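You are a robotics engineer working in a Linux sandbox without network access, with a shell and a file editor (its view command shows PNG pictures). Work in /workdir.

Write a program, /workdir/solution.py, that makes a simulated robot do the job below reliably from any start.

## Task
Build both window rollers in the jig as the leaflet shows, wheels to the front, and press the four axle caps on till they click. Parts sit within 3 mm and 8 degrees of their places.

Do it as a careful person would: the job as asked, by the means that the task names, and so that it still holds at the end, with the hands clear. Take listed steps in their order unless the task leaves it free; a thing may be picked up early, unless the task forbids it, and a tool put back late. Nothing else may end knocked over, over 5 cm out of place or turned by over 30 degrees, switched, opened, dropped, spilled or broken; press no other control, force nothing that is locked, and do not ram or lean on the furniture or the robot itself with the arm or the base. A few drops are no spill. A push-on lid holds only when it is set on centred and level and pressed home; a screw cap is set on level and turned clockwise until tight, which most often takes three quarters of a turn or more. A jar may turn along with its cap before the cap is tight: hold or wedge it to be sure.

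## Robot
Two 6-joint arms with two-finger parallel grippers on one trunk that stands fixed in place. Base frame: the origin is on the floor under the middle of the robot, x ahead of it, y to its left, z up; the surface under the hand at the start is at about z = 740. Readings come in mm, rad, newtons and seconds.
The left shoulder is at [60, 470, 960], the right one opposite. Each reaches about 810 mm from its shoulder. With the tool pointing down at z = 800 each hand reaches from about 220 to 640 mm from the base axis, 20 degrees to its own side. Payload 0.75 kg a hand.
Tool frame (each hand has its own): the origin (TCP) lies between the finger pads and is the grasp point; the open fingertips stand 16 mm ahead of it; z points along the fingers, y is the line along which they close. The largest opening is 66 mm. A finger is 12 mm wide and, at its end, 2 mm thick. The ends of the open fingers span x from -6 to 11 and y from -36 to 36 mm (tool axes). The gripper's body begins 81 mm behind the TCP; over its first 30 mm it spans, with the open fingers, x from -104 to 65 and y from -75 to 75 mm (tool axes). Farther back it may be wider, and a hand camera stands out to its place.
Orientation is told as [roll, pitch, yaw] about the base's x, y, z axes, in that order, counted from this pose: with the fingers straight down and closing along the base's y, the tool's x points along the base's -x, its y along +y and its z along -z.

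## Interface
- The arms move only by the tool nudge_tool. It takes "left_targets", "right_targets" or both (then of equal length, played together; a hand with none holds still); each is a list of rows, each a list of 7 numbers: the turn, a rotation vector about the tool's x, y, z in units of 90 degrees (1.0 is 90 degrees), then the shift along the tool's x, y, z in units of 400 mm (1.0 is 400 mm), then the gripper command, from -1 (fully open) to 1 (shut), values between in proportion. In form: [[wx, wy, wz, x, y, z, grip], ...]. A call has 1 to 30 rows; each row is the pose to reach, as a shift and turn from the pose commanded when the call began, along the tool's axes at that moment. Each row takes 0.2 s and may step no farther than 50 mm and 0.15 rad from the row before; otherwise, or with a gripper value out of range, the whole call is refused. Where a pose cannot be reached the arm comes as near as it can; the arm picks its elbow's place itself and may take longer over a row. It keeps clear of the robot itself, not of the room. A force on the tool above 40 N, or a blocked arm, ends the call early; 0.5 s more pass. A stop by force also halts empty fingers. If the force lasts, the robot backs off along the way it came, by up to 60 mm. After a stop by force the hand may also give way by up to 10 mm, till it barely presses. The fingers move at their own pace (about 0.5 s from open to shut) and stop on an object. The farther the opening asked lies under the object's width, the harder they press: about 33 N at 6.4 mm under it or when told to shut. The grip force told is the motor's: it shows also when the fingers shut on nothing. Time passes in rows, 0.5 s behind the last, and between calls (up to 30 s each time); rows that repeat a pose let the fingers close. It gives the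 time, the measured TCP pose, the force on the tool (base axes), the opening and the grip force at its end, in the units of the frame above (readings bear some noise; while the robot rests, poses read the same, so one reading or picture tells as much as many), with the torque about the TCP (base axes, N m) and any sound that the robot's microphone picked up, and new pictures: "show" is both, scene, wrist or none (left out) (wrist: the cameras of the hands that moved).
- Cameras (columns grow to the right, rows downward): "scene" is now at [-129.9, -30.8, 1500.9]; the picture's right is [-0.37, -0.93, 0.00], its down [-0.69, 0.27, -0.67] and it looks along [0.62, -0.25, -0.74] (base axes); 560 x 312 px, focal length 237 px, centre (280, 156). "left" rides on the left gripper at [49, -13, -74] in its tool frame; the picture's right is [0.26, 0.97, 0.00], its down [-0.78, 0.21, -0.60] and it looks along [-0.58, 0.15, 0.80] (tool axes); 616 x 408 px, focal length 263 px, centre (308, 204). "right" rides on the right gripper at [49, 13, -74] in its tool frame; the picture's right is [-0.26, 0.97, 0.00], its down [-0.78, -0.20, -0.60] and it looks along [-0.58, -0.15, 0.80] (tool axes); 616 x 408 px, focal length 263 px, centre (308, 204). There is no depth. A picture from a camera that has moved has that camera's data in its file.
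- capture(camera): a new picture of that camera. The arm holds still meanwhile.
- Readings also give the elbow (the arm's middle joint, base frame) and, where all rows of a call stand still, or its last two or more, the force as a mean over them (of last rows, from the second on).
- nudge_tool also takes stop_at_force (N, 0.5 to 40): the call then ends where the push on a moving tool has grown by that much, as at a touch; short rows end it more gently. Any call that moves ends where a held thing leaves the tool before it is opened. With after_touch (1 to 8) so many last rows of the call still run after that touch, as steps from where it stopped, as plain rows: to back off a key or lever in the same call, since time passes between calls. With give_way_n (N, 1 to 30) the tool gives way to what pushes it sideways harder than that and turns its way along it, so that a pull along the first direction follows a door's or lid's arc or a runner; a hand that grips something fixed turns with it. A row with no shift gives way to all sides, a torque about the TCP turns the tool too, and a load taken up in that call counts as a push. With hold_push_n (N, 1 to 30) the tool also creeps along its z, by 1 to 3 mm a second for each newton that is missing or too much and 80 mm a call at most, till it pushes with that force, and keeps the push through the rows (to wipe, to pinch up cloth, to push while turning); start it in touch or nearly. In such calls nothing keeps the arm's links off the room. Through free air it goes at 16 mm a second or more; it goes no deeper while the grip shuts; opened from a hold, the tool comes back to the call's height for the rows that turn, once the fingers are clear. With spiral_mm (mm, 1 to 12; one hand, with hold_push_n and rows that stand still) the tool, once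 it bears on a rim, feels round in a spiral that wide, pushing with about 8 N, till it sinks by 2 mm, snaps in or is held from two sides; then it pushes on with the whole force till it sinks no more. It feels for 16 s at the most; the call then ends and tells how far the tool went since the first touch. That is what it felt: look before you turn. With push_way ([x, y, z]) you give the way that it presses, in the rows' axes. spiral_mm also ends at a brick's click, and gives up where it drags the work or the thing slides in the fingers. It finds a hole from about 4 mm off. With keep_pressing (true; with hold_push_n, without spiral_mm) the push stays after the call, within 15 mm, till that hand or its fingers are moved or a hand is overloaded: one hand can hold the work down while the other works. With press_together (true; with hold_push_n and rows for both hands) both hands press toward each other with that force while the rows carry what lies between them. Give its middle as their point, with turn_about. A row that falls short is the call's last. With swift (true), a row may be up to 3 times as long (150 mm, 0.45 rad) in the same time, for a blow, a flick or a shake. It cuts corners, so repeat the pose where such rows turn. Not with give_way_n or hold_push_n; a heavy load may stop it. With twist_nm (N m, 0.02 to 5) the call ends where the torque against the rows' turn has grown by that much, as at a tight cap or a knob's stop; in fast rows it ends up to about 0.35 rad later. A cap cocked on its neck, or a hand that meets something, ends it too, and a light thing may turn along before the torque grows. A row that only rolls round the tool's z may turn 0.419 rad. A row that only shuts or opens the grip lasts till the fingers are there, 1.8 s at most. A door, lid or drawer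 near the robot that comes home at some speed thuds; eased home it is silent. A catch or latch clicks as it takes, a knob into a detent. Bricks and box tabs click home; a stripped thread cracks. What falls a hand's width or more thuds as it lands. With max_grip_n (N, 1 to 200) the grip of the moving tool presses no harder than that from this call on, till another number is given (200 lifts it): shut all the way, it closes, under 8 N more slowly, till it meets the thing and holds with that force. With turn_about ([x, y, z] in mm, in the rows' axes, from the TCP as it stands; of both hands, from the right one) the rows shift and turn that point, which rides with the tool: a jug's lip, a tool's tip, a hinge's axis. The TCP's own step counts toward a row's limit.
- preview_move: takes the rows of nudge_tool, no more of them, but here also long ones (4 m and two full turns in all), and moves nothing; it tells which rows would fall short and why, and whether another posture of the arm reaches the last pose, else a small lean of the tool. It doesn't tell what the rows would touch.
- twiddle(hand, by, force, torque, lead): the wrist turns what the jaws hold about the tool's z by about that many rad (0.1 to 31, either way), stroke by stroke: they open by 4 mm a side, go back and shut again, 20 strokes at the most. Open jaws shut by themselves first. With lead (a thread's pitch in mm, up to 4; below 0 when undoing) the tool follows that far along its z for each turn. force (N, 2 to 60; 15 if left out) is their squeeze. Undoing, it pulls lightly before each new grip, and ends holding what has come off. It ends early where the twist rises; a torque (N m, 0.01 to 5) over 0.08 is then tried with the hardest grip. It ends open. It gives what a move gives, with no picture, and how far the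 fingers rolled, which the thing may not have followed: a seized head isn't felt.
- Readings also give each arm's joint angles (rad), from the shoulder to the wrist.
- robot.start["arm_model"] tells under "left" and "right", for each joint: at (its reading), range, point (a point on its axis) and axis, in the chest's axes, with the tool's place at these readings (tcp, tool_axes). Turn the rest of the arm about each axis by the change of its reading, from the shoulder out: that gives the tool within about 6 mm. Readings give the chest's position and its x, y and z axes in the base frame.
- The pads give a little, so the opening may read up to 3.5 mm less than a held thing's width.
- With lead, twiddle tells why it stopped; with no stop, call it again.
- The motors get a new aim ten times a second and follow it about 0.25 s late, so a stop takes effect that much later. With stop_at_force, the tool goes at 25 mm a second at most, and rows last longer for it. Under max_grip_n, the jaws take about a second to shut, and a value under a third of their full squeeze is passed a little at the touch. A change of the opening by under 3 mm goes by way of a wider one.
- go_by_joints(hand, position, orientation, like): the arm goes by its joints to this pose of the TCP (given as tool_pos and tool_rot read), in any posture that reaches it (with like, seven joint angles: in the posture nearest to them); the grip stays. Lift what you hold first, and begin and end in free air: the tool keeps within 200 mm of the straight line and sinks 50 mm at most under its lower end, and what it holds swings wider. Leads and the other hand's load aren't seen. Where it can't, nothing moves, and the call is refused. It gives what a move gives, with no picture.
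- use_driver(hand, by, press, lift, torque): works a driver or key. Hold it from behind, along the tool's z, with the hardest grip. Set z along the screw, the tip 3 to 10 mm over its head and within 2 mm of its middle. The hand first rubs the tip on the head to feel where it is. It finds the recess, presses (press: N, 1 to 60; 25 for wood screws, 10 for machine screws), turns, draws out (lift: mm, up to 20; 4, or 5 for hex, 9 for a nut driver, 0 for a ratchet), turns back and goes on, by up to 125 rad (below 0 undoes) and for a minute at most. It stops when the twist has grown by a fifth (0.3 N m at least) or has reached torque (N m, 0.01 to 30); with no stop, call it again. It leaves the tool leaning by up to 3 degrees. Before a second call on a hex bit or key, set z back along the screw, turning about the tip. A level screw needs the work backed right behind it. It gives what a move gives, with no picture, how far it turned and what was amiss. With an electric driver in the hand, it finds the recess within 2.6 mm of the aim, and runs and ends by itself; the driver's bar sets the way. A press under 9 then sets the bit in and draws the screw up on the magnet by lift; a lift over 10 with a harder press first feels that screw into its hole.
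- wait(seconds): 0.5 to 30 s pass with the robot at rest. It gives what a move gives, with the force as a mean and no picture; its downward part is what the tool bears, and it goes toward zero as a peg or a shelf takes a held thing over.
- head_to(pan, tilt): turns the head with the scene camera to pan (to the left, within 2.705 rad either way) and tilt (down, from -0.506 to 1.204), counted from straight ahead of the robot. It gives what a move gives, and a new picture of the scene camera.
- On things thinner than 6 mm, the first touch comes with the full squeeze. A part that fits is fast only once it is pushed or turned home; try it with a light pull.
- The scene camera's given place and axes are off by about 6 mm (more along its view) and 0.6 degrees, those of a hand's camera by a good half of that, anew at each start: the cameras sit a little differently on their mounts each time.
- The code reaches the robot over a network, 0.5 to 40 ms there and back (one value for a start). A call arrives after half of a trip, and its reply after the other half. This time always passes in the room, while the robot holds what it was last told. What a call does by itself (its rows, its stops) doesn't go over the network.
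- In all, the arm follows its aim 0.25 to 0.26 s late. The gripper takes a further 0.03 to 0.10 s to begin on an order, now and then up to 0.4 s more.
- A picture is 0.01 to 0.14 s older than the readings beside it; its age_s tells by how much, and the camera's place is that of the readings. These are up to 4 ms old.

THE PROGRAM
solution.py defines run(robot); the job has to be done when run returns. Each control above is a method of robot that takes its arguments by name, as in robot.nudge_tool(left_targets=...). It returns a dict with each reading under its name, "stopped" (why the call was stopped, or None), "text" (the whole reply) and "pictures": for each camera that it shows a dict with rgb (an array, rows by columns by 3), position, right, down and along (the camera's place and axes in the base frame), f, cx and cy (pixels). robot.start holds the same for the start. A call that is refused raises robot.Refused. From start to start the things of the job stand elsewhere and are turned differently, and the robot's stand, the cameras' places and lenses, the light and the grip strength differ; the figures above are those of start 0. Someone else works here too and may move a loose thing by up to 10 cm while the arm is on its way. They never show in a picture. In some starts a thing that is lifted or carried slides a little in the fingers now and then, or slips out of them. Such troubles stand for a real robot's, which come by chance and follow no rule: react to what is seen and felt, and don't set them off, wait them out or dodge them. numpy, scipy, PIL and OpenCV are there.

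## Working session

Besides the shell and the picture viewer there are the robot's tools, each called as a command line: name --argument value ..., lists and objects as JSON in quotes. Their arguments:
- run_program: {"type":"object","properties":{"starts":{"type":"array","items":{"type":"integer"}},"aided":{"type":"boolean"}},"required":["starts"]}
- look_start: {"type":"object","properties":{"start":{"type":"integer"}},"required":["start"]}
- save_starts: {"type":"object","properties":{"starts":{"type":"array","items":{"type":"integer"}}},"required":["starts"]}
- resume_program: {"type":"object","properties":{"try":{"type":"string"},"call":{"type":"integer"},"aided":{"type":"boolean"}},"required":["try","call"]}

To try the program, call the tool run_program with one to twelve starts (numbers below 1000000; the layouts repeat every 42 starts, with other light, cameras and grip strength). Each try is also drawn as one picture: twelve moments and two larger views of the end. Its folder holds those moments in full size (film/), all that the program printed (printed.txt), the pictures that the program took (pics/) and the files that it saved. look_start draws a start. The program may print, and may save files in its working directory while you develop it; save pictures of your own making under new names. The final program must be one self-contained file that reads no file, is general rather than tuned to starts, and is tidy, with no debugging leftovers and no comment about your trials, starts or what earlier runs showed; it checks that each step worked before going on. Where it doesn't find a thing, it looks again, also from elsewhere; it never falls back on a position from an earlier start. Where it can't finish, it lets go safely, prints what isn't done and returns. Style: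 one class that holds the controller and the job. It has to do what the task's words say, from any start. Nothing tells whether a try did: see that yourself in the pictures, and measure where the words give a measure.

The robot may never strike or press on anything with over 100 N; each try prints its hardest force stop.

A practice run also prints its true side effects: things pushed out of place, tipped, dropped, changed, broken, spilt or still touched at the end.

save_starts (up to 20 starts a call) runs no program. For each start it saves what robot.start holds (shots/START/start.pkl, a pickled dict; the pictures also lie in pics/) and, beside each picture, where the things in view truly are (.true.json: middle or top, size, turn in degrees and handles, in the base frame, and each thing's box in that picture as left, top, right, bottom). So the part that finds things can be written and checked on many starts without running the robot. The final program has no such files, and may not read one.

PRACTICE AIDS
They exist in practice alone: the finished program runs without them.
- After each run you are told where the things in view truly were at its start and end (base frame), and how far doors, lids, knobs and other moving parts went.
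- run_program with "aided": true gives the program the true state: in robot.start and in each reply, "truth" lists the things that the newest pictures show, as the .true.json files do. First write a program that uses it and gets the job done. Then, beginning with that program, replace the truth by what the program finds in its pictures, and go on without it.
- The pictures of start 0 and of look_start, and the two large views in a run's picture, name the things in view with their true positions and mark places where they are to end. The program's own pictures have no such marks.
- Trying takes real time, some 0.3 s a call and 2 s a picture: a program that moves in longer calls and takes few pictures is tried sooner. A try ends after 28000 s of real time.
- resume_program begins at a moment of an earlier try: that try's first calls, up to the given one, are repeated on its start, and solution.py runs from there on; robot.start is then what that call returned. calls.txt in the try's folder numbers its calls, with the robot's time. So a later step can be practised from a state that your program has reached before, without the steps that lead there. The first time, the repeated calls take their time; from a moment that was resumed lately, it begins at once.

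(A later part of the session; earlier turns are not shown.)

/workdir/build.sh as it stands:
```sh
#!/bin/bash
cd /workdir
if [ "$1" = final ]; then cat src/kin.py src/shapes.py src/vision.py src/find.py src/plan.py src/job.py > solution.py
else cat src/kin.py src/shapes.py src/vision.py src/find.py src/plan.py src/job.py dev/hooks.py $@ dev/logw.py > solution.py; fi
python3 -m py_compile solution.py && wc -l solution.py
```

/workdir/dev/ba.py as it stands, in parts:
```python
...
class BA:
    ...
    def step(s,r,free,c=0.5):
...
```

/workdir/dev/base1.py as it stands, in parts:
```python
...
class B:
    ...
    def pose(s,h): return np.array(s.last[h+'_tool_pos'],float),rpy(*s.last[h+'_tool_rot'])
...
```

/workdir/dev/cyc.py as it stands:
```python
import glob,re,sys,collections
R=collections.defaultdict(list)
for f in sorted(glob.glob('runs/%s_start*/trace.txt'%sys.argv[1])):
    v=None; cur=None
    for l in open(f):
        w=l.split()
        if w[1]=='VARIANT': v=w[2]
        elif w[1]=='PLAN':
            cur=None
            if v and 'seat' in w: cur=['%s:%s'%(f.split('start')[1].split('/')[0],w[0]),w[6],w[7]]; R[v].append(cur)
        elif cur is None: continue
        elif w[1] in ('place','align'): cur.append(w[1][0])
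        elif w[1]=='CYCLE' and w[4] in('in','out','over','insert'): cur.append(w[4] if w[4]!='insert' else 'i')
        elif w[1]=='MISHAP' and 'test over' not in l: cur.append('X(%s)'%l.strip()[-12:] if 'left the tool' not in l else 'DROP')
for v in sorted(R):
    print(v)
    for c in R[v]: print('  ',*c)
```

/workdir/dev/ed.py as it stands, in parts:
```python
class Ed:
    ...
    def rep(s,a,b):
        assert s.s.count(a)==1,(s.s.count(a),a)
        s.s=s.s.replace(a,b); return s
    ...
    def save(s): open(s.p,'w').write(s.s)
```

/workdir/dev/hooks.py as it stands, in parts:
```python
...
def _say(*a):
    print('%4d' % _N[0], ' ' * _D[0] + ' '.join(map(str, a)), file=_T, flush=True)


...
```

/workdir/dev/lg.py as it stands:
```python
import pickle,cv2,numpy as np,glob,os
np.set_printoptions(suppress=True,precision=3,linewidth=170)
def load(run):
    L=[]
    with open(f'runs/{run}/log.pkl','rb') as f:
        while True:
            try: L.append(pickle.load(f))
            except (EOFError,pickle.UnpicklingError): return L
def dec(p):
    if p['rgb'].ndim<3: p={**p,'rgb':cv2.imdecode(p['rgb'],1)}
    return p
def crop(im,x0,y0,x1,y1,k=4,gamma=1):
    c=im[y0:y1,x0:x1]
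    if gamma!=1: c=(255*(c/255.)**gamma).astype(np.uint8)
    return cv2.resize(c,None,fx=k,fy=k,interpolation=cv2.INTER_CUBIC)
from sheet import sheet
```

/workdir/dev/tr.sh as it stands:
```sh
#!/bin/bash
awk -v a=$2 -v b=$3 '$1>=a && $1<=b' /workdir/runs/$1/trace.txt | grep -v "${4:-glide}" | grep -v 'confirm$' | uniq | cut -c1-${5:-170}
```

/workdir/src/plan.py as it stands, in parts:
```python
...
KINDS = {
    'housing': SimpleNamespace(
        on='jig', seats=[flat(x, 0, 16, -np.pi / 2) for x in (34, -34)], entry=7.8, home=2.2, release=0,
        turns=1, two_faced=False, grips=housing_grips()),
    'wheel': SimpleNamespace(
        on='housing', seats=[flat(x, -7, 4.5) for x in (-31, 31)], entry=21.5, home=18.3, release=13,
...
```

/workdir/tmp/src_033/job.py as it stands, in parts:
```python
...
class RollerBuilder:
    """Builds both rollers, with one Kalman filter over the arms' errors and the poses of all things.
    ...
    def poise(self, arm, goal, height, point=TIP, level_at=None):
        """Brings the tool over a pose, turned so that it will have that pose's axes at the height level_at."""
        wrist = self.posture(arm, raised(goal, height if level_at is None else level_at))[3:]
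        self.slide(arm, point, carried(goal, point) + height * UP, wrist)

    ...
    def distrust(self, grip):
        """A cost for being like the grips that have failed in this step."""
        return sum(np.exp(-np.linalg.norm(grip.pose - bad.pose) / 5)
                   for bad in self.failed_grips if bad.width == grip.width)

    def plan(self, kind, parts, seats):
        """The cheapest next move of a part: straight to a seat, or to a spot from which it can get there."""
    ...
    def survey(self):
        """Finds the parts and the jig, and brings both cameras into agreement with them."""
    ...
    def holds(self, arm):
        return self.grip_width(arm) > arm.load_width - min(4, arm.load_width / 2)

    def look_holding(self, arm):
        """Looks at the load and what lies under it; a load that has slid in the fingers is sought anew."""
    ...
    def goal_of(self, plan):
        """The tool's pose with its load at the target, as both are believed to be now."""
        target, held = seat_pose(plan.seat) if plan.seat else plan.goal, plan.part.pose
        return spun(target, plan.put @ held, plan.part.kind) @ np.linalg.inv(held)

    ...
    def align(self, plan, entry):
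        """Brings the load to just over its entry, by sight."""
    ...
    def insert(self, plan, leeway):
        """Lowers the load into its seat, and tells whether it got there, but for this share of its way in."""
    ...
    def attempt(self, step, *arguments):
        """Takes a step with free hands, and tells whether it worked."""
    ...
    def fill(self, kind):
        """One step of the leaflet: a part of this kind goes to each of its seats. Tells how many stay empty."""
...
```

```bash
cd /workdir && python - <<'E'
import sys; sys.path.insert(0,'dev')
from ed import Ed
Ed('job.py').rep('''        """A cost for being like the grips that have failed in this step."""
        return sum(np.exp(-np.linalg.norm(grip.pose - bad.pose) / 5)
                   for bad in self.failed_grips if bad.width == grip.width)
''','''        """A cost for being like the grips that have failed in this step, which grows faster with each failure."""
        likeness = sum(np.exp(-np.linalg.norm(grip.pose - bad.pose) / 5)
                       for bad in self.failed_grips if bad.width == grip.width)
        return likeness * max(1, likeness)
''').save()
E
awk 'length>120' src/*.py
cat > dev/skew2.py <<'E'

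_LIMIT = 2500
_put_in_seat = RollerBuilder.put_in_seat


def _cycles(self, plan):
    if plan.part.kind != 'plate':
        return _put_in_seat(self, plan)
    self.done = True
    for k in range(3):
        _say('CYCLE', self.variant, k, 'align')
        self.align(plan, KINDS['plate'].entry)
        _say('CYCLE', self.variant, k, 'insert')
        ok = self.insert(plan, 0)
        _say('CYCLE', self.variant, k, 'in' if ok else 'out', self.holds(plan.arm))
    self.poise(plan.arm, self.goal_of(plan), 22, plan.part.pose[:3, 3], 11)
    self.look_holding(plan.arm)
    _say('CYCLE', self.variant, 3, 'over')
    raise RuntimeError('test over')


def _assemble(self):
    self.survey()
    self.fill('housing')
    housing = max((t for t in self.things if t.kind == 'housing'), key=lambda t: t.pose[0, 3])
    seats = [SimpleNamespace(on=housing, pose=KINDS['plate'].seats[0])]
    for n in range(3):
        self.variant, self.done, self.failed_grips = 'E', False, []
        _say('VARIANT', self.variant)
        for _ in range(4):
            self.attempt(self.move_part, 'plate', seats)
            if self.done: break
        if not self.done: break
    return 'test over'


RollerBuilder.put_in_seat, RollerBuilder.assemble = _cycles, _assemble
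E
./build.sh dev/skew2.py
```

```text
1902 solution.py
```

run_program --starts '[422,464,452,478,494,520]'

```text
start 422: the program ran to its end; ended at 739 s after 382 calls; force stops 0; side effects: none; picture: runs/035_start422/film.png
truly, at the start (base frame, mm): roller housing middle [438.0, 23.0, 753.0], turned 161.0 degrees; red spacer middle [382.0, -111.0, 745.0], turned -147.0 degrees; gold cover plate middle [422.0, -50.0, 749.0], turned 169.0 degrees; nylon wheel middle [538.0, 257.0, 745.0], turned 71.0 degrees; nylon wheel middle [474.0, 122.0, 745.0], turned -147.0 degrees; roller housing middle [570.0, 167.0, 753.0], turned -118.0 degrees; red spacer middle [420.0, 116.0, 745.0], turned 59.0 degrees; gold cover plate middle [601.0, -183.0, 749.0], turned -147.0 degrees; nylon wheel middle [485.0, 184.0, 745.0], turned 91.0 degrees; nylon wheel middle [417.0, 208.0, 745.0], turned 20.0 degrees; black axle cap middle [522.0, -168.0, 746.0], turned -6.0 degrees; black axle cap middle [448.0, -121.0, 746.0], turned 156.0 degrees; black axle cap middle [466.0, -168.0, 746.0], turned 122.0 degrees; black axle cap middle [385.0, -191.0, 746.0], turned 66.0 degrees; swan neck spout middle [400.0, 427.0, 810.0], turned -90.0 degrees; clear filter housing middle [540.0, 354.0, 802.0], turned 90.0 degrees
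truly, at the end (base frame, mm): roller housing middle [619.0, -4.0, 769.0], turned -90.0 degrees; red spacer middle [382.0, -111.0, 745.0], turned -147.0 degrees; gold cover plate middle [419.0, -13.0, 749.0], turned -127.0 degrees; nylon wheel middle [538.0, 257.0, 745.0], turned 71.0 degrees; nylon wheel middle [474.0, 122.0, 745.0], turned -147.0 degrees; roller housing middle [551.0, -4.0, 769.0], turned -90.0 degrees; red spacer middle [420.0, 116.0, 745.0], turned 59.0 degrees; gold cover plate middle [601.0, -183.0, 749.0], turned -147.0 degrees; nylon wheel middle [485.0, 184.0, 745.0], turned 91.0 degrees; nylon wheel middle [417.0, 208.0, 745.0], turned 20.0 degrees; black axle cap middle [522.0, -168.0, 746.0], turned -6.0 degrees; black axle cap middle [448.0, -121.0, 746.0], turned 156.0 degrees; black axle cap middle [466.0, -168.0, 746.0], turned 122.0 degrees; black axle cap middle [385.0, -191.0, 746.0], turned 66.0 degrees; swan neck spout middle [400.0, 427.0, 810.0], turned -90.0 degrees; clear filter housing middle [488.0, 439.0, 802.0], turned 90.0 degrees
That did not work: the right arm was stopped: stopped in row 10 (right hand): the held thing left the tool; the commanded pose is now the measured one
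That did not work: test over
That did not work: test over
That did not work: test over
test over

start 464: the program ran to its end; ended at 548 s after 296 calls; force stops 0; side effects: none; picture: runs/035_start464/film.png
truly, at the start (base frame, mm): roller housing middle [438.0, 24.0, 753.0], turned 161.0 degrees; red spacer middle [382.0, -110.0, 745.0], turned -147.0 degrees; gold cover plate middle [422.0, -49.0, 749.0], turned 169.0 degrees; nylon wheel middle [538.0, 257.0, 745.0], turned 71.0 degrees; nylon wheel middle [474.0, 122.0, 745.0], turned -147.0 degrees; roller housing middle [570.0, 167.0, 753.0], turned -118.0 degrees; red spacer middle [419.0, 116.0, 745.0], turned 59.0 degrees; gold cover plate middle [601.0, -182.0, 749.0], turned -147.0 degrees; nylon wheel middle [485.0, 184.0, 745.0], turned 91.0 degrees; nylon wheel middle [417.0, 208.0, 745.0], turned 20.0 degrees; black axle cap middle [522.0, -168.0, 746.0], turned -6.0 degrees; black axle cap middle [448.0, -121.0, 746.0], turned 156.0 degrees; black axle cap middle [466.0, -167.0, 746.0], turned 122.0 degrees; black axle cap middle [385.0, -191.0, 746.0], turned 66.0 degrees; clear filter housing middle [540.0, 355.0, 802.0], turned 90.0 degrees; swan neck spout middle [400.0, 427.0, 810.0], turned -90.0 degrees
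truly, at the end (base frame, mm): roller housing middle [619.0, -5.0, 769.0], turned -90.0 degrees; red spacer middle [382.0, -110.0, 745.0], turned -147.0 degrees; gold cover plate middle [420.0, -14.0, 749.0], turned -121.0 degrees; nylon wheel middle [538.0, 257.0, 745.0], turned 71.0 degrees; nylon wheel middle [474.0, 122.0, 745.0], turned -147.0 degrees; roller housing middle [551.0, -5.0, 769.0], turned -90.0 degrees; red spacer middle [419.0, 116.0, 745.0], turned 59.0 degrees; gold cover plate middle [601.0, -182.0, 749.0], turned -147.0 degrees; nylon wheel middle [485.0, 184.0, 745.0], turned 91.0 degrees; nylon wheel middle [417.0, 208.0, 745.0], turned 20.0 degrees; black axle cap middle [522.0, -168.0, 746.0], turned -6.0 degrees; black axle cap middle [448.0, -121.0, 746.0], turned 156.0 degrees; black axle cap middle [466.0, -167.0, 746.0], turned 122.0 degrees; black axle cap middle [385.0, -191.0, 746.0], turned 66.0 degrees; swan neck spout middle [400.0, 427.0, 810.0], turned -90.0 degrees; clear filter housing middle [488.0, 440.0, 802.0], turned 90.0 degrees
That did not work: a housing is not where it was seen
That did not work: test over
That did not work: test over
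That did not work: test over
test over

start 452: the program ran to its end; ended at 574 s after 307 calls; force stops 0; side effects: none; picture: runs/035_start452/film.png
truly, at the start (base frame, mm): roller housing middle [415.0, 44.0, 753.0], turned 15.0 degrees; red spacer middle [490.0, 268.0, 745.0], turned 70.0 degrees; gold cover plate middle [601.0, -223.0, 749.0], turned 20.0 degrees; nylon wheel middle [534.0, 133.0, 745.0], turned 60.0 degrees; nylon wheel middle [590.0, 138.0, 745.0], turned -114.0 degrees; roller housing middle [411.0, -64.0, 753.0], turned -2.0 degrees; red spacer middle [491.0, -17.0, 745.0], turned -160.0 degrees; gold cover plate middle [372.0, -213.0, 749.0], turned -92.0 degrees; nylon wheel middle [382.0, 200.0, 745.0], turned 102.0 degrees; nylon wheel middle [433.0, 178.0, 745.0], turned 76.0 degrees; black axle cap middle [566.0, -152.0, 746.0], turned 104.0 degrees; black axle cap middle [470.0, -154.0, 746.0], turned 63.0 degrees; black axle cap middle [525.0, -130.0, 746.0], turned 78.0 degrees; black axle cap middle [479.0, -260.0, 746.0], turned 61.0 degrees; clear filter housing middle [540.0, 354.0, 802.0], turned 90.0 degrees; swan neck spout middle [400.0, 427.0, 810.0], turned -90.0 degrees
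truly, at the end (base frame, mm): roller housing middle [619.0, -4.0, 769.0], turned -90.0 degrees; red spacer middle [490.0, 268.0, 745.0], turned 70.0 degrees; gold cover plate middle [601.0, -223.0, 749.0], turned 20.0 degrees; nylon wheel middle [534.0, 133.0, 745.0], turned 60.0 degrees; nylon wheel middle [590.0, 138.0, 745.0], turned -114.0 degrees; roller housing middle [551.0, -4.0, 769.0], turned -90.0 degrees; red spacer middle [491.0, -17.0, 745.0], turned -160.0 degrees; gold cover plate middle [435.0, -41.0, 749.0], turned 162.0 degrees; nylon wheel middle [382.0, 200.0, 745.0], turned 102.0 degrees; nylon wheel middle [433.0, 178.0, 745.0], turned 76.0 degrees; black axle cap middle [566.0, -152.0, 746.0], turned 104.0 degrees; black axle cap middle [470.0, -154.0, 746.0], turned 63.0 degrees; black axle cap middle [525.0, -130.0, 746.0], turned 78.0 degrees; black axle cap middle [479.0, -260.0, 746.0], turned 61.0 degrees; swan neck spout middle [400.0, 427.0, 810.0], turned -90.0 degrees; clear filter housing middle [488.0, 439.0, 802.0], turned 90.0 degrees
That did not work: the right arm was stopped: stopped in row 1 (right hand): the held thing left the tool; the commanded pose is now the measured one
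That did not work: test over
That did not work: test over
That did not work: the plate slipped out
test over

start 478: the program ran to its end; ended at 590 s after 311 calls; force stops 0; side effects: none; picture: runs/035_start478/film.png
truly, at the start (base frame, mm): roller housing middle [636.0, 184.0, 753.0], turned -90.0 degrees; red spacer middle [428.0, 166.0, 745.0], turned 4.0 degrees; gold cover plate middle [573.0, -142.0, 749.0], turned -131.0 degrees; nylon wheel middle [483.0, 257.0, 745.0], turned 91.0 degrees; nylon wheel middle [394.0, 46.0, 745.0], turned 65.0 degrees; roller housing middle [551.0, 167.0, 753.0], turned -56.0 degrees; red spacer middle [451.0, -112.0, 745.0], turned -6.0 degrees; gold cover plate middle [461.0, 15.0, 749.0], turned -98.0 degrees; nylon wheel middle [398.0, 281.0, 745.0], turned 73.0 degrees; nylon wheel middle [473.0, 133.0, 745.0], turned 6.0 degrees; black axle cap middle [398.0, -104.0, 746.0], turned 88.0 degrees; black axle cap middle [477.0, -264.0, 746.0], turned -86.0 degrees; black axle cap middle [375.0, -144.0, 746.0], turned 71.0 degrees; black axle cap middle [462.0, -223.0, 746.0], turned 60.0 degrees; clear filter housing middle [540.0, 354.0, 802.0], turned 90.0 degrees; clear filter housing middle [488.0, 439.0, 802.0], turned 90.0 degrees
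truly, at the end (base frame, mm): roller housing middle [619.0, -4.0, 769.0], turned -90.0 degrees; red spacer middle [428.0, 166.0, 745.0], turned 4.0 degrees; gold cover plate middle [419.0, -199.0, 749.0], turned -122.0 degrees; nylon wheel middle [483.0, 257.0, 745.0], turned 91.0 degrees; nylon wheel middle [394.0, 46.0, 745.0], turned 65.0 degrees; roller housing middle [551.0, -4.0, 769.0], turned -90.0 degrees; red spacer middle [451.0, -112.0, 745.0], turned -6.0 degrees; gold cover plate middle [473.0, 32.0, 758.0], turned -180.0 degrees; nylon wheel middle [398.0, 281.0, 745.0], turned 73.0 degrees; nylon wheel middle [473.0, 133.0, 745.0], turned 6.0 degrees; black axle cap middle [477.0, -264.0, 746.0], turned -86.0 degrees; black axle cap middle [465.0, -228.0, 746.0], turned 61.0 degrees; swan neck spout middle [400.0, 427.0, 810.0], turned -90.0 degrees; clear filter housing middle [488.0, 439.0, 802.0], turned 90.0 degrees; grey inlet elbow middle [413.0, 567.0, 755.0], turned -75.0 degrees; clear filter housing middle [540.0, 354.0, 802.0], turned 90.0 degrees
That did not work: a housing is not where it was seen
That did not work: the plate slipped out
That did not work: the fingers did not get down to the plate
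That did not work: the plate slipped out
That did not work: test over
test over

start 494: the program ran to its end; ended at 540 s after 290 calls; force stops 0; side effects: none; picture: runs/035_start494/film.png
truly, at the start (base frame, mm): roller housing middle [415.0, 44.0, 753.0], turned 15.0 degrees; red spacer middle [490.0, 268.0, 745.0], turned 70.0 degrees; gold cover plate middle [601.0, -223.0, 749.0], turned 20.0 degrees; nylon wheel middle [534.0, 133.0, 745.0], turned 60.0 degrees; nylon wheel middle [590.0, 138.0, 745.0], turned -114.0 degrees; roller housing middle [411.0, -64.0, 753.0], turned -2.0 degrees; red spacer middle [491.0, -17.0, 745.0], turned -160.0 degrees; gold cover plate middle [372.0, -213.0, 749.0], turned -92.0 degrees; nylon wheel middle [382.0, 200.0, 745.0], turned 102.0 degrees; nylon wheel middle [433.0, 178.0, 745.0], turned 76.0 degrees; black axle cap middle [566.0, -152.0, 746.0], turned 104.0 degrees; black axle cap middle [470.0, -154.0, 746.0], turned 63.0 degrees; black axle cap middle [525.0, -130.0, 746.0], turned 78.0 degrees; black axle cap middle [479.0, -260.0, 746.0], turned 61.0 degrees; clear filter housing middle [540.0, 354.0, 802.0], turned 90.0 degrees; clear filter housing middle [488.0, 439.0, 802.0], turned 90.0 degrees
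truly, at the end (base frame, mm): roller housing middle [619.0, -4.0, 769.0], turned -91.0 degrees; red spacer middle [490.0, 268.0, 745.0], turned 70.0 degrees; gold cover plate middle [601.0, -223.0, 749.0], turned 20.0 degrees; nylon wheel middle [534.0, 133.0, 745.0], turned 60.0 degrees; nylon wheel middle [590.0, 138.0, 745.0], turned -114.0 degrees; roller housing middle [551.0, -4.0, 769.0], turned -90.0 degrees; red spacer middle [491.0, -17.0, 745.0], turned -160.0 degrees; gold cover plate middle [419.0, -45.0, 749.0], turned -122.0 degrees; nylon wheel middle [382.0, 200.0, 745.0], turned 102.0 degrees; nylon wheel middle [433.0, 178.0, 745.0], turned 76.0 degrees; black axle cap middle [566.0, -152.0, 746.0], turned 104.0 degrees; black axle cap middle [470.0, -154.0, 746.0], turned 63.0 degrees; black axle cap middle [525.0, -130.0, 746.0], turned 78.0 degrees; black axle cap middle [479.0, -260.0, 746.0], turned 61.0 degrees; swan neck spout middle [400.0, 427.0, 810.0], turned -90.0 degrees; clear filter housing middle [488.0, 439.0, 802.0], turned 90.0 degrees
That did not work: test over
That did not work: test over
That did not work: test over
test over

start 520: the program ran to its end; ended at 481 s after 251 calls; force stops 0; side effects: none; picture: runs/035_start520/film.png
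truly, at the start (base frame, mm): roller housing middle [636.0, 184.0, 753.0], turned -90.0 degrees; red spacer middle [428.0, 166.0, 745.0], turned 4.0 degrees; gold cover plate middle [573.0, -142.0, 749.0], turned -131.0 degrees; nylon wheel middle [483.0, 257.0, 745.0], turned 91.0 degrees; nylon wheel middle [394.0, 46.0, 745.0], turned 65.0 degrees; roller housing middle [551.0, 167.0, 753.0], turned -56.0 degrees; red spacer middle [451.0, -112.0, 745.0], turned -6.0 degrees; gold cover plate middle [461.0, 15.0, 749.0], turned -98.0 degrees; nylon wheel middle [398.0, 281.0, 745.0], turned 73.0 degrees; nylon wheel middle [473.0, 133.0, 745.0], turned 6.0 degrees; black axle cap middle [398.0, -104.0, 746.0], turned 88.0 degrees; black axle cap middle [477.0, -264.0, 746.0], turned -86.0 degrees; black axle cap middle [375.0, -144.0, 746.0], turned 71.0 degrees; black axle cap middle [462.0, -223.0, 746.0], turned 60.0 degrees; clear filter housing middle [540.0, 354.0, 802.0], turned 90.0 degrees; swan neck spout middle [400.0, 427.0, 810.0], turned -90.0 degrees
truly, at the end (base frame, mm): roller housing middle [619.0, -5.0, 769.0], turned -90.0 degrees; red spacer middle [428.0, 166.0, 745.0], turned 4.0 degrees; gold cover plate middle [573.0, -142.0, 749.0], turned -131.0 degrees; nylon wheel middle [483.0, 257.0, 745.0], turned 91.0 degrees; nylon wheel middle [394.0, 46.0, 745.0], turned 65.0 degrees; roller housing middle [551.0, -4.0, 769.0], turned -90.0 degrees; red spacer middle [451.0, -112.0, 745.0], turned -6.0 degrees; gold cover plate middle [636.0, 8.0, 780.0], turned -156.0 degrees; nylon wheel middle [398.0, 281.0, 745.0], turned 73.0 degrees; nylon wheel middle [473.0, 133.0, 745.0], turned 6.0 degrees; black axle cap middle [398.0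, -104.0, 746.0], turned 88.0 degrees; black axle cap middle [477.0, -264.0, 746.0], turned -86.0 degrees; black axle cap middle [375.0, -144.0, 746.0], turned 71.0 degrees; black axle cap middle [462.0, -223.0, 746.0], turned 60.0 degrees; swan neck spout middle [400.0, 427.0, 810.0], turned -90.0 degrees; clear filter housing middle [488.0, 439.0, 802.0], turned 90.0 degrees
That did not work: a housing is not where it was seen
That did not work: test over
That did not work: test over
That did not work: the right arm was stopped: stopped in row 7 (right hand): the held thing left the tool; the commanded pose is now the measured one
test over
```

```bash
cd /workdir && cp tmp/final_032.py solution.py; python dev/cyc.py 035; python dev/creep.py 035_start478 plate 24 '10[45]' | head -40; dev/tr.sh 035_start520 228 248 glide 140
```

```text
E
   422:210 az104 lean54 p a i in a i in a i in over
   422:270 az104 lean54 p a i in a i out a i in over
   422:328 az104 lean54 p a i in a i in a i in over
   452:130 az104 lean54 DROP
   452:149 az104 lean54 p a i in a i in a i in over
   452:203 az104 lean54 p a i in a i in a i in over
   452:253 az104 lean54 p a i in a i in a i in X( slipped out)
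   464:136 az104 lean54 p a i in a i in a i in over
   464:192 az104 lean54 p a i in a i in a i in over
   464:244 az104 lean54 p a i in a i out a i in over
   478:103 az104 lean54 p a i out a X( slipped out)
   478:196 az104 lean54 p a i in a X( slipped out)
   478:256 az104 lean54 p a i in a i in a i out over
   494:138 az104 lean54 p a i in a i in a i in over
   494:190 az104 lean54 p a i in a i in a i in over
   494:242 az104 lean54 p a i out a i in a i in over
   520:106 az104 lean50 p a i in a i in a i in over
   520:160 az104 lean54 p a i in a i in a i in over
   520:208 az104 lean54 p a i out a i in a i DROP
 103 PLAN plate right grip w24 az104 lean54 cost 7.3 [458.2   6.8 739.7 -98.9] -> [616.7 -
   117 237.4 [ 0.1 -0.6  1.3  0.  -0.5  2.4] [ 0.1 -0.7  1.5  0.1 -0.5  2.4] 23.2 23.9
   120 242.9 [ 0.1 -0.5  0.9  0.2 -0.3  2.6] [-0.  -0.3  0.4  0.3 -0.3  2.6] 22.7 24.3
   122 245.5 [ 0.  -0.3  0.8  0.7 -0.   3.3] [-0.2 -0.   0.1  0.7 -0.   3.6] 22.7 24.1
   124 248.1 [ 0.2 -0.3  0.5  0.3  0.1  4.4] [ 0.1 -0.3  0.5  0.2  0.1  4.9] 22.7 24.2
   126 250.4 [ 0.2 -0.3  0.5  0.3  0.1  4.4] [-0.7 -0.  -0.7 -0.5  0.3  7.5] 22.7 23.8
   126 250.4 [-1.  -0.2 -0.2  0.2 -0.2  7.9] [-1.1 -0.1 -0.4  0.2 -0.2  7.9] 22.7 23.8
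   128 252.9 [-1.1 -0.1 -0.4  0.2 -0.2  7.9] [-1.1 -0.1 -0.5  0.2 -0.2  8. ] 22.7 24.0
   130 256.5 [-1.2 -0.1 -0.4  0.2 -0.3  7.9] [-1.2 -0.  -0.5  0.2 -0.3  7.9] 22.7 24.5
   135 265.5 [-1.2 -0.1 -0.4  0.2 -0.3  7.9] [-1.3  1.3  1.6  0.6 -0.4  7.5] 3.2 24.0
 196 PLAN plate right grip w24 az104 lean54 cost 5.8 [ 415.4 -206.3  740.  -120.9] -> [616
   209 406.4 [-0.4 -0.6  1.8 -0.5 -1.2  2.2] [-0.3 -0.8  2.3 -0.4 -1.2  2.2] 23.2 24.3
   212 412.7 [-0.4 -0.6  1.8 -0.5 -1.2  2.2] [-1.  -0.6  2.5 -1.4 -2.3  5.5] 23.0 24.1
   212 412.7 [-1.3  0.3  0.5 -1.1 -0.8  6.2] [-1.4  0.3  0.3 -1.1 -0.8  6.3] 23.0 24.1
   214 415.6 [-1.4  0.3  0.2 -0.9 -0.7  6.3] [-1.5  0.4  0.  -0.9 -0.7  6.3] 23.0 23.8
   216 418.0 [-1.5  0.4  0.2 -0.8 -0.7  6.3] [-1.5  0.4  0.  -0.8 -0.7  6.4] 23.0 24.3
   218 421.6 [-1.6  0.4  0.1 -0.9 -0.8  6.3] [-1.6  0.4 -0.  -0.9 -0.8  6.3] 23.0 24.3
   224 432.6 [-2.   1.7  0.5 -0.2 -0.9  6.2] [-2.   2.   0.3 -0.1 -1.   6.2] 3.2 24.4
 256 PLAN plate right grip w24 az104 lean54 cost 5.5 [ 413.2 -208.1  740.  -121.8] -> [616
   268 517.2 [-0.6 -0.6  2.  -0.9 -1.2  2. ] [-0.5 -0.8  2.6 -0.9 -1.3  2. ] 23.2 24.5
   271 523.5 [-0.5 -0.7  2.2 -0.4 -1.   2.1] [-0.5 -0.8  2.3 -0.3 -0.9  2.1] 23.2 24.0
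   273 526.0 [-0.5 -0.7  2.2 -0.2 -1.   2.2] [-0.5 -0.8  2.4 -0.2 -1.   2.2] 23.2 23.8
   275 528.6 [-0.5 -0.5  2.  -0.5 -0.6  2.3] [-0.6 -0.3  1.5 -0.5 -0.5  2.4] 23.2 23.8
   280 537.1 [-0.6 -0.1  1.6  0.6  0.1  2.6] [-0.9  0.4  0.2  0.7  0.3  2.8] 23.2 23.5
   282 539.5 [-0.7  0.1  1.2  0.5  0.3  2.8] [-0.9  0.4  0.3  0.4  0.3  2.8] 23.2 23.5
   284 543.1 [-0.9  0.2  0.9  0.5  0.3  2.8] [-1.1  0.5  0.1  0.5  0.4  2.8] 23.2 24.0
   289 551.8 [-1.   0.3  0.8  1.1  0.3  2.9] [-1.1  0.5  0.2  1.2  0.2  2.9] 23.2 23.8
   291 554.2 [-1.   0.4  0.6  1.3  0.3  2.9] [-1.1  0.5  0.2  1.3  0.3  2.9] 23.2 24.7
   293 556.7 [-1.1  0.4  0.4  1.4  0.3  2.9] [-1.2  0.6  0.1  1.5  0.3  2.9] 23.2 24.2
   295 560.2 [-1.1  0.5  0.3  1.5  0.4  3. ] [-1.2  0.6 -0.1  1.5  0.4  3. ] 23.2 23.6
   299 566.9 [-1.3  0.7  0.5  2.8  0.4  3.1] [-1.4  0.8  0.2  3.   0.4  3.2] 23.2 24.0
 228    slide err [ 2.75 -0.27  4.18] z 36.4 dq [  0  23 -28   0   3   0] da [  8  22 -25   0   0   0] lag [-4  8  4  1  5  3]
 228   lower to 5.8 got 10.0 [-0.5, -2.0, 2.1]
 228  CYCLE E 0 out True
 228  CYCLE E 1 align
 228  align
 229   slide err [1.97 2.1  4.03] z 52.9 dq [  2 -35  20   8   0 -13] da [  0 -80  36 -10  -2   9] lag [ -2  53 -13  18   7 -18]
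 230   look r ho=0.82/0.3/1 pl*!0.95/0.5/9 n 15
 230    held [-8.76 -0.97 19.29] tilt [ 0.69 -0.66] w 22.9
 230   look r ho=0.83/0.3/1 pl*=0.95/0.4/1 n 15
 230    held [-9.2  -1.3  17.93] tilt [1.21 4.78] w 22.9
 231   slide err [1.17 0.35 5.42] z 52.9 dq [  10  -14   83 -281  -29  243] da [  11   -6   74 -281  -28  243] lag [ -3  45  -3  19   6 -18]
 232   look r ho=0.84/0.3/5 pl*=0.95/0.4/0 n 15
 232    held [-9.13 -1.3  17.88] tilt [ 0.53 -1.  ] w 22.9
 233    slide err [-0.65  1.12  0.6 ] z 48.4 dq [  2  17   2 -31  -8  37] da [  0  56 -25   0   0   0] lag [ -2   5  24 -13  -3  18]
 233   lower to 17.8 got 18.4 [-3.0, -4.3, 2.5]
 234   look r ho=0.84/0.3/4 pl*=0.95/0.4/0 n 15
 234    held [-9.1  -1.31 17.85] tilt [ 0.58 -1.2 ] w 22.9
 235    slide err [-0.56 -0.36 -1.65] z 44.4 dq [ -2  13  -8  11   2 -12] da [-7 10 -1  0  0  0] lag [ 3  8 17 -2 -2  7]
 235   lower to 13.8 got 12.1 [-3.3, -3.7, 2.9]
 235  CYCLE E 1 insert
 235  insert
 236    slide err [ 0.43 -0.9  -2.13] z 36.4 dq [ -1  22 -18  -1   0  -1] da [  0  18 -16   0   0   0] lag [ 2 12 16 -2 -1  6]
 236   lower to 5.8 got 3.7 [-4.9, -6.5, 2.3]
 237    slide err [0.94 0.52 3.47] z 29.1 dq [  0  10 -14   8   0  -4] da [  6  18 -13   0   0   0] lag [-3  3 15  5 -2  2]
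 237   lower to -1.5 got 2.0 [-2.3, -3.4, 2.8]
 237  CYCLE E 1 in True
 237  CYCLE E 2 align
 237  align
 238   slide err [-0.76 -1.19 -3.89] z 52.9 dq [  0 -47  36  28   5 -27] da [ -8 -96  53  40   1 -36] lag [ 4 52 -2 -7  3 11]
 239   look r ho=0.86/0.3/5 pl*=0.94/0.4/1 n 15
 239    held [-9.09 -1.34 17.76] tilt [ 0.07 -0.31] w 22.9
 240    slide err [-1.58 -0.48 -1.86] z 48.4 dq [ 1  8 -7  3  0  0] da [  7  54 -32   0   0   0] lag [-1  5 25 -4  2 10]
 240   lower to 17.8 got 15.9 [-6.4, -6.5, 1.6]
 241   look r ho=0.83/0.3/4 pl*=0.95/0.4/1 n 15
 241    held [-9.03 -1.46 17.76] tilt [-0.06 -0.36] w 22.9
 242    slide err [ 0.72 -0.89  0.06] z 44.4 dq [ -4  10 -12   2  -3  -6] da [ -7  11 -12   0   0   0] lag [ 2  4 25 -2 -2  4]
 242   lower to 13.8 got 13.9 [-5.9, -6.4, 2.6]
 242  CYCLE E 2 insert
 242  insert
 243      TEXT stopped in row 7 (right hand): the held thing left the tool; the commanded pose is now the measured one
 243 free_hand
 244  open 0 0.0
 245  open 6.0 5.9
 246  slide err [ 3.07  3.32 21.27] z 78.0 dq [  0 -93  28  47   8 -57] da [  -2 -116   29   60   12  -71] lag [  2  23  -1 -18  -6  21]
 247  open 66.0 66.0
```

```bash
cd /workdir && ./build.sh final && awk 'length>120' src/*.py | wc -l && wc -l solution.py && diff <(cat tmp/final_032.py) solution.py | head -150
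```

```text
1763 solution.py
0
1763 solution.py
319c319
<     """What stands tall around the jig, in its axes: the leaning leaflets and the kit of the next work place."""
---
>     """What is around the jig, in its axes: the drop before the bench, the leaning leaflets and the neighbour's kit."""
320a321
>     add_box(shape, (-450, -252), (-293, 380), (-41, -40))
714c715
< STEEP = np.radians(50)  # With more lean, a part can be picked up but not be set down level.
---
> STEEP = np.radians(54.5)  # With more lean, a part can be picked up but not be set down level.
762c763,764
<             + grips(0, 4, 7, 11, (69, 111, 249, 291), 23.5, 35, 2.0, 4)
---
>             + grips(0, 4, 7, 12.5, (75.5, 104.5), 24, 35, 1.3, 3, (46, 50, 54))
>             + grips(0, 4, 7, 11, (69, 111, 249, 291), 23.5, 35, 5.0, 4)  # So askew, the tab may twist round.
840d841
<     heights[:190] = 100  # The robot's own stand.
848a850
>     heights[:190] = 100  # The robot's own stand.
1329,1331c1331,1334
<         """A cost for being like the grips that have failed in this step."""
<         return sum(np.exp(-np.linalg.norm(grip.pose - bad.pose) / 5)
<                    for bad in self.failed_grips if bad.width == grip.width)
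---
>         """A cost for being like the grips that have failed in this step, which grows faster with each failure."""
>         likeness = sum(np.exp(-np.linalg.norm(grip.pose - bad.pose) / 5)
>                        for bad in self.failed_grips if bad.width == grip.width)
>         return likeness * max(1, likeness)
1593c1596,1597
<             if height > facts.entry - 0.6 or aside > 2.6:
---
>             threaded = plan.part.kind == 'plate' and height < facts.entry - 5  # Lifted off, it would jam on the axles.
>             if not threaded and (height > facts.entry - 0.6 or aside > 2.6):
1599c1603
<         return False
---
>         return threaded
```

```bash
cd /workdir && cp solution.py tmp/final_036.py && rm -rf tmp/src_036 && cp -r src tmp/src_036 && python -c "import ast;ast.parse(open('solution.py').read());print('ok')" && grep -n -i -E "truth|debug|trace|open\(|pickle|start [0-9]|trial|run [0-9]" solution.py | head
```

```text
ok
528:            trial = visible_edges(view, shape, shifted(pose, twist), others, max(4.0, len(slopes) / 30), masked)
529:            scores = agreement(view.fields[0], trial, shifts) - 0.004 * (odds + amount @ amount)
532:            scores = np.repeat(scores[best], 9) + 2 * agreement(view.fields[1], trial, near)
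```

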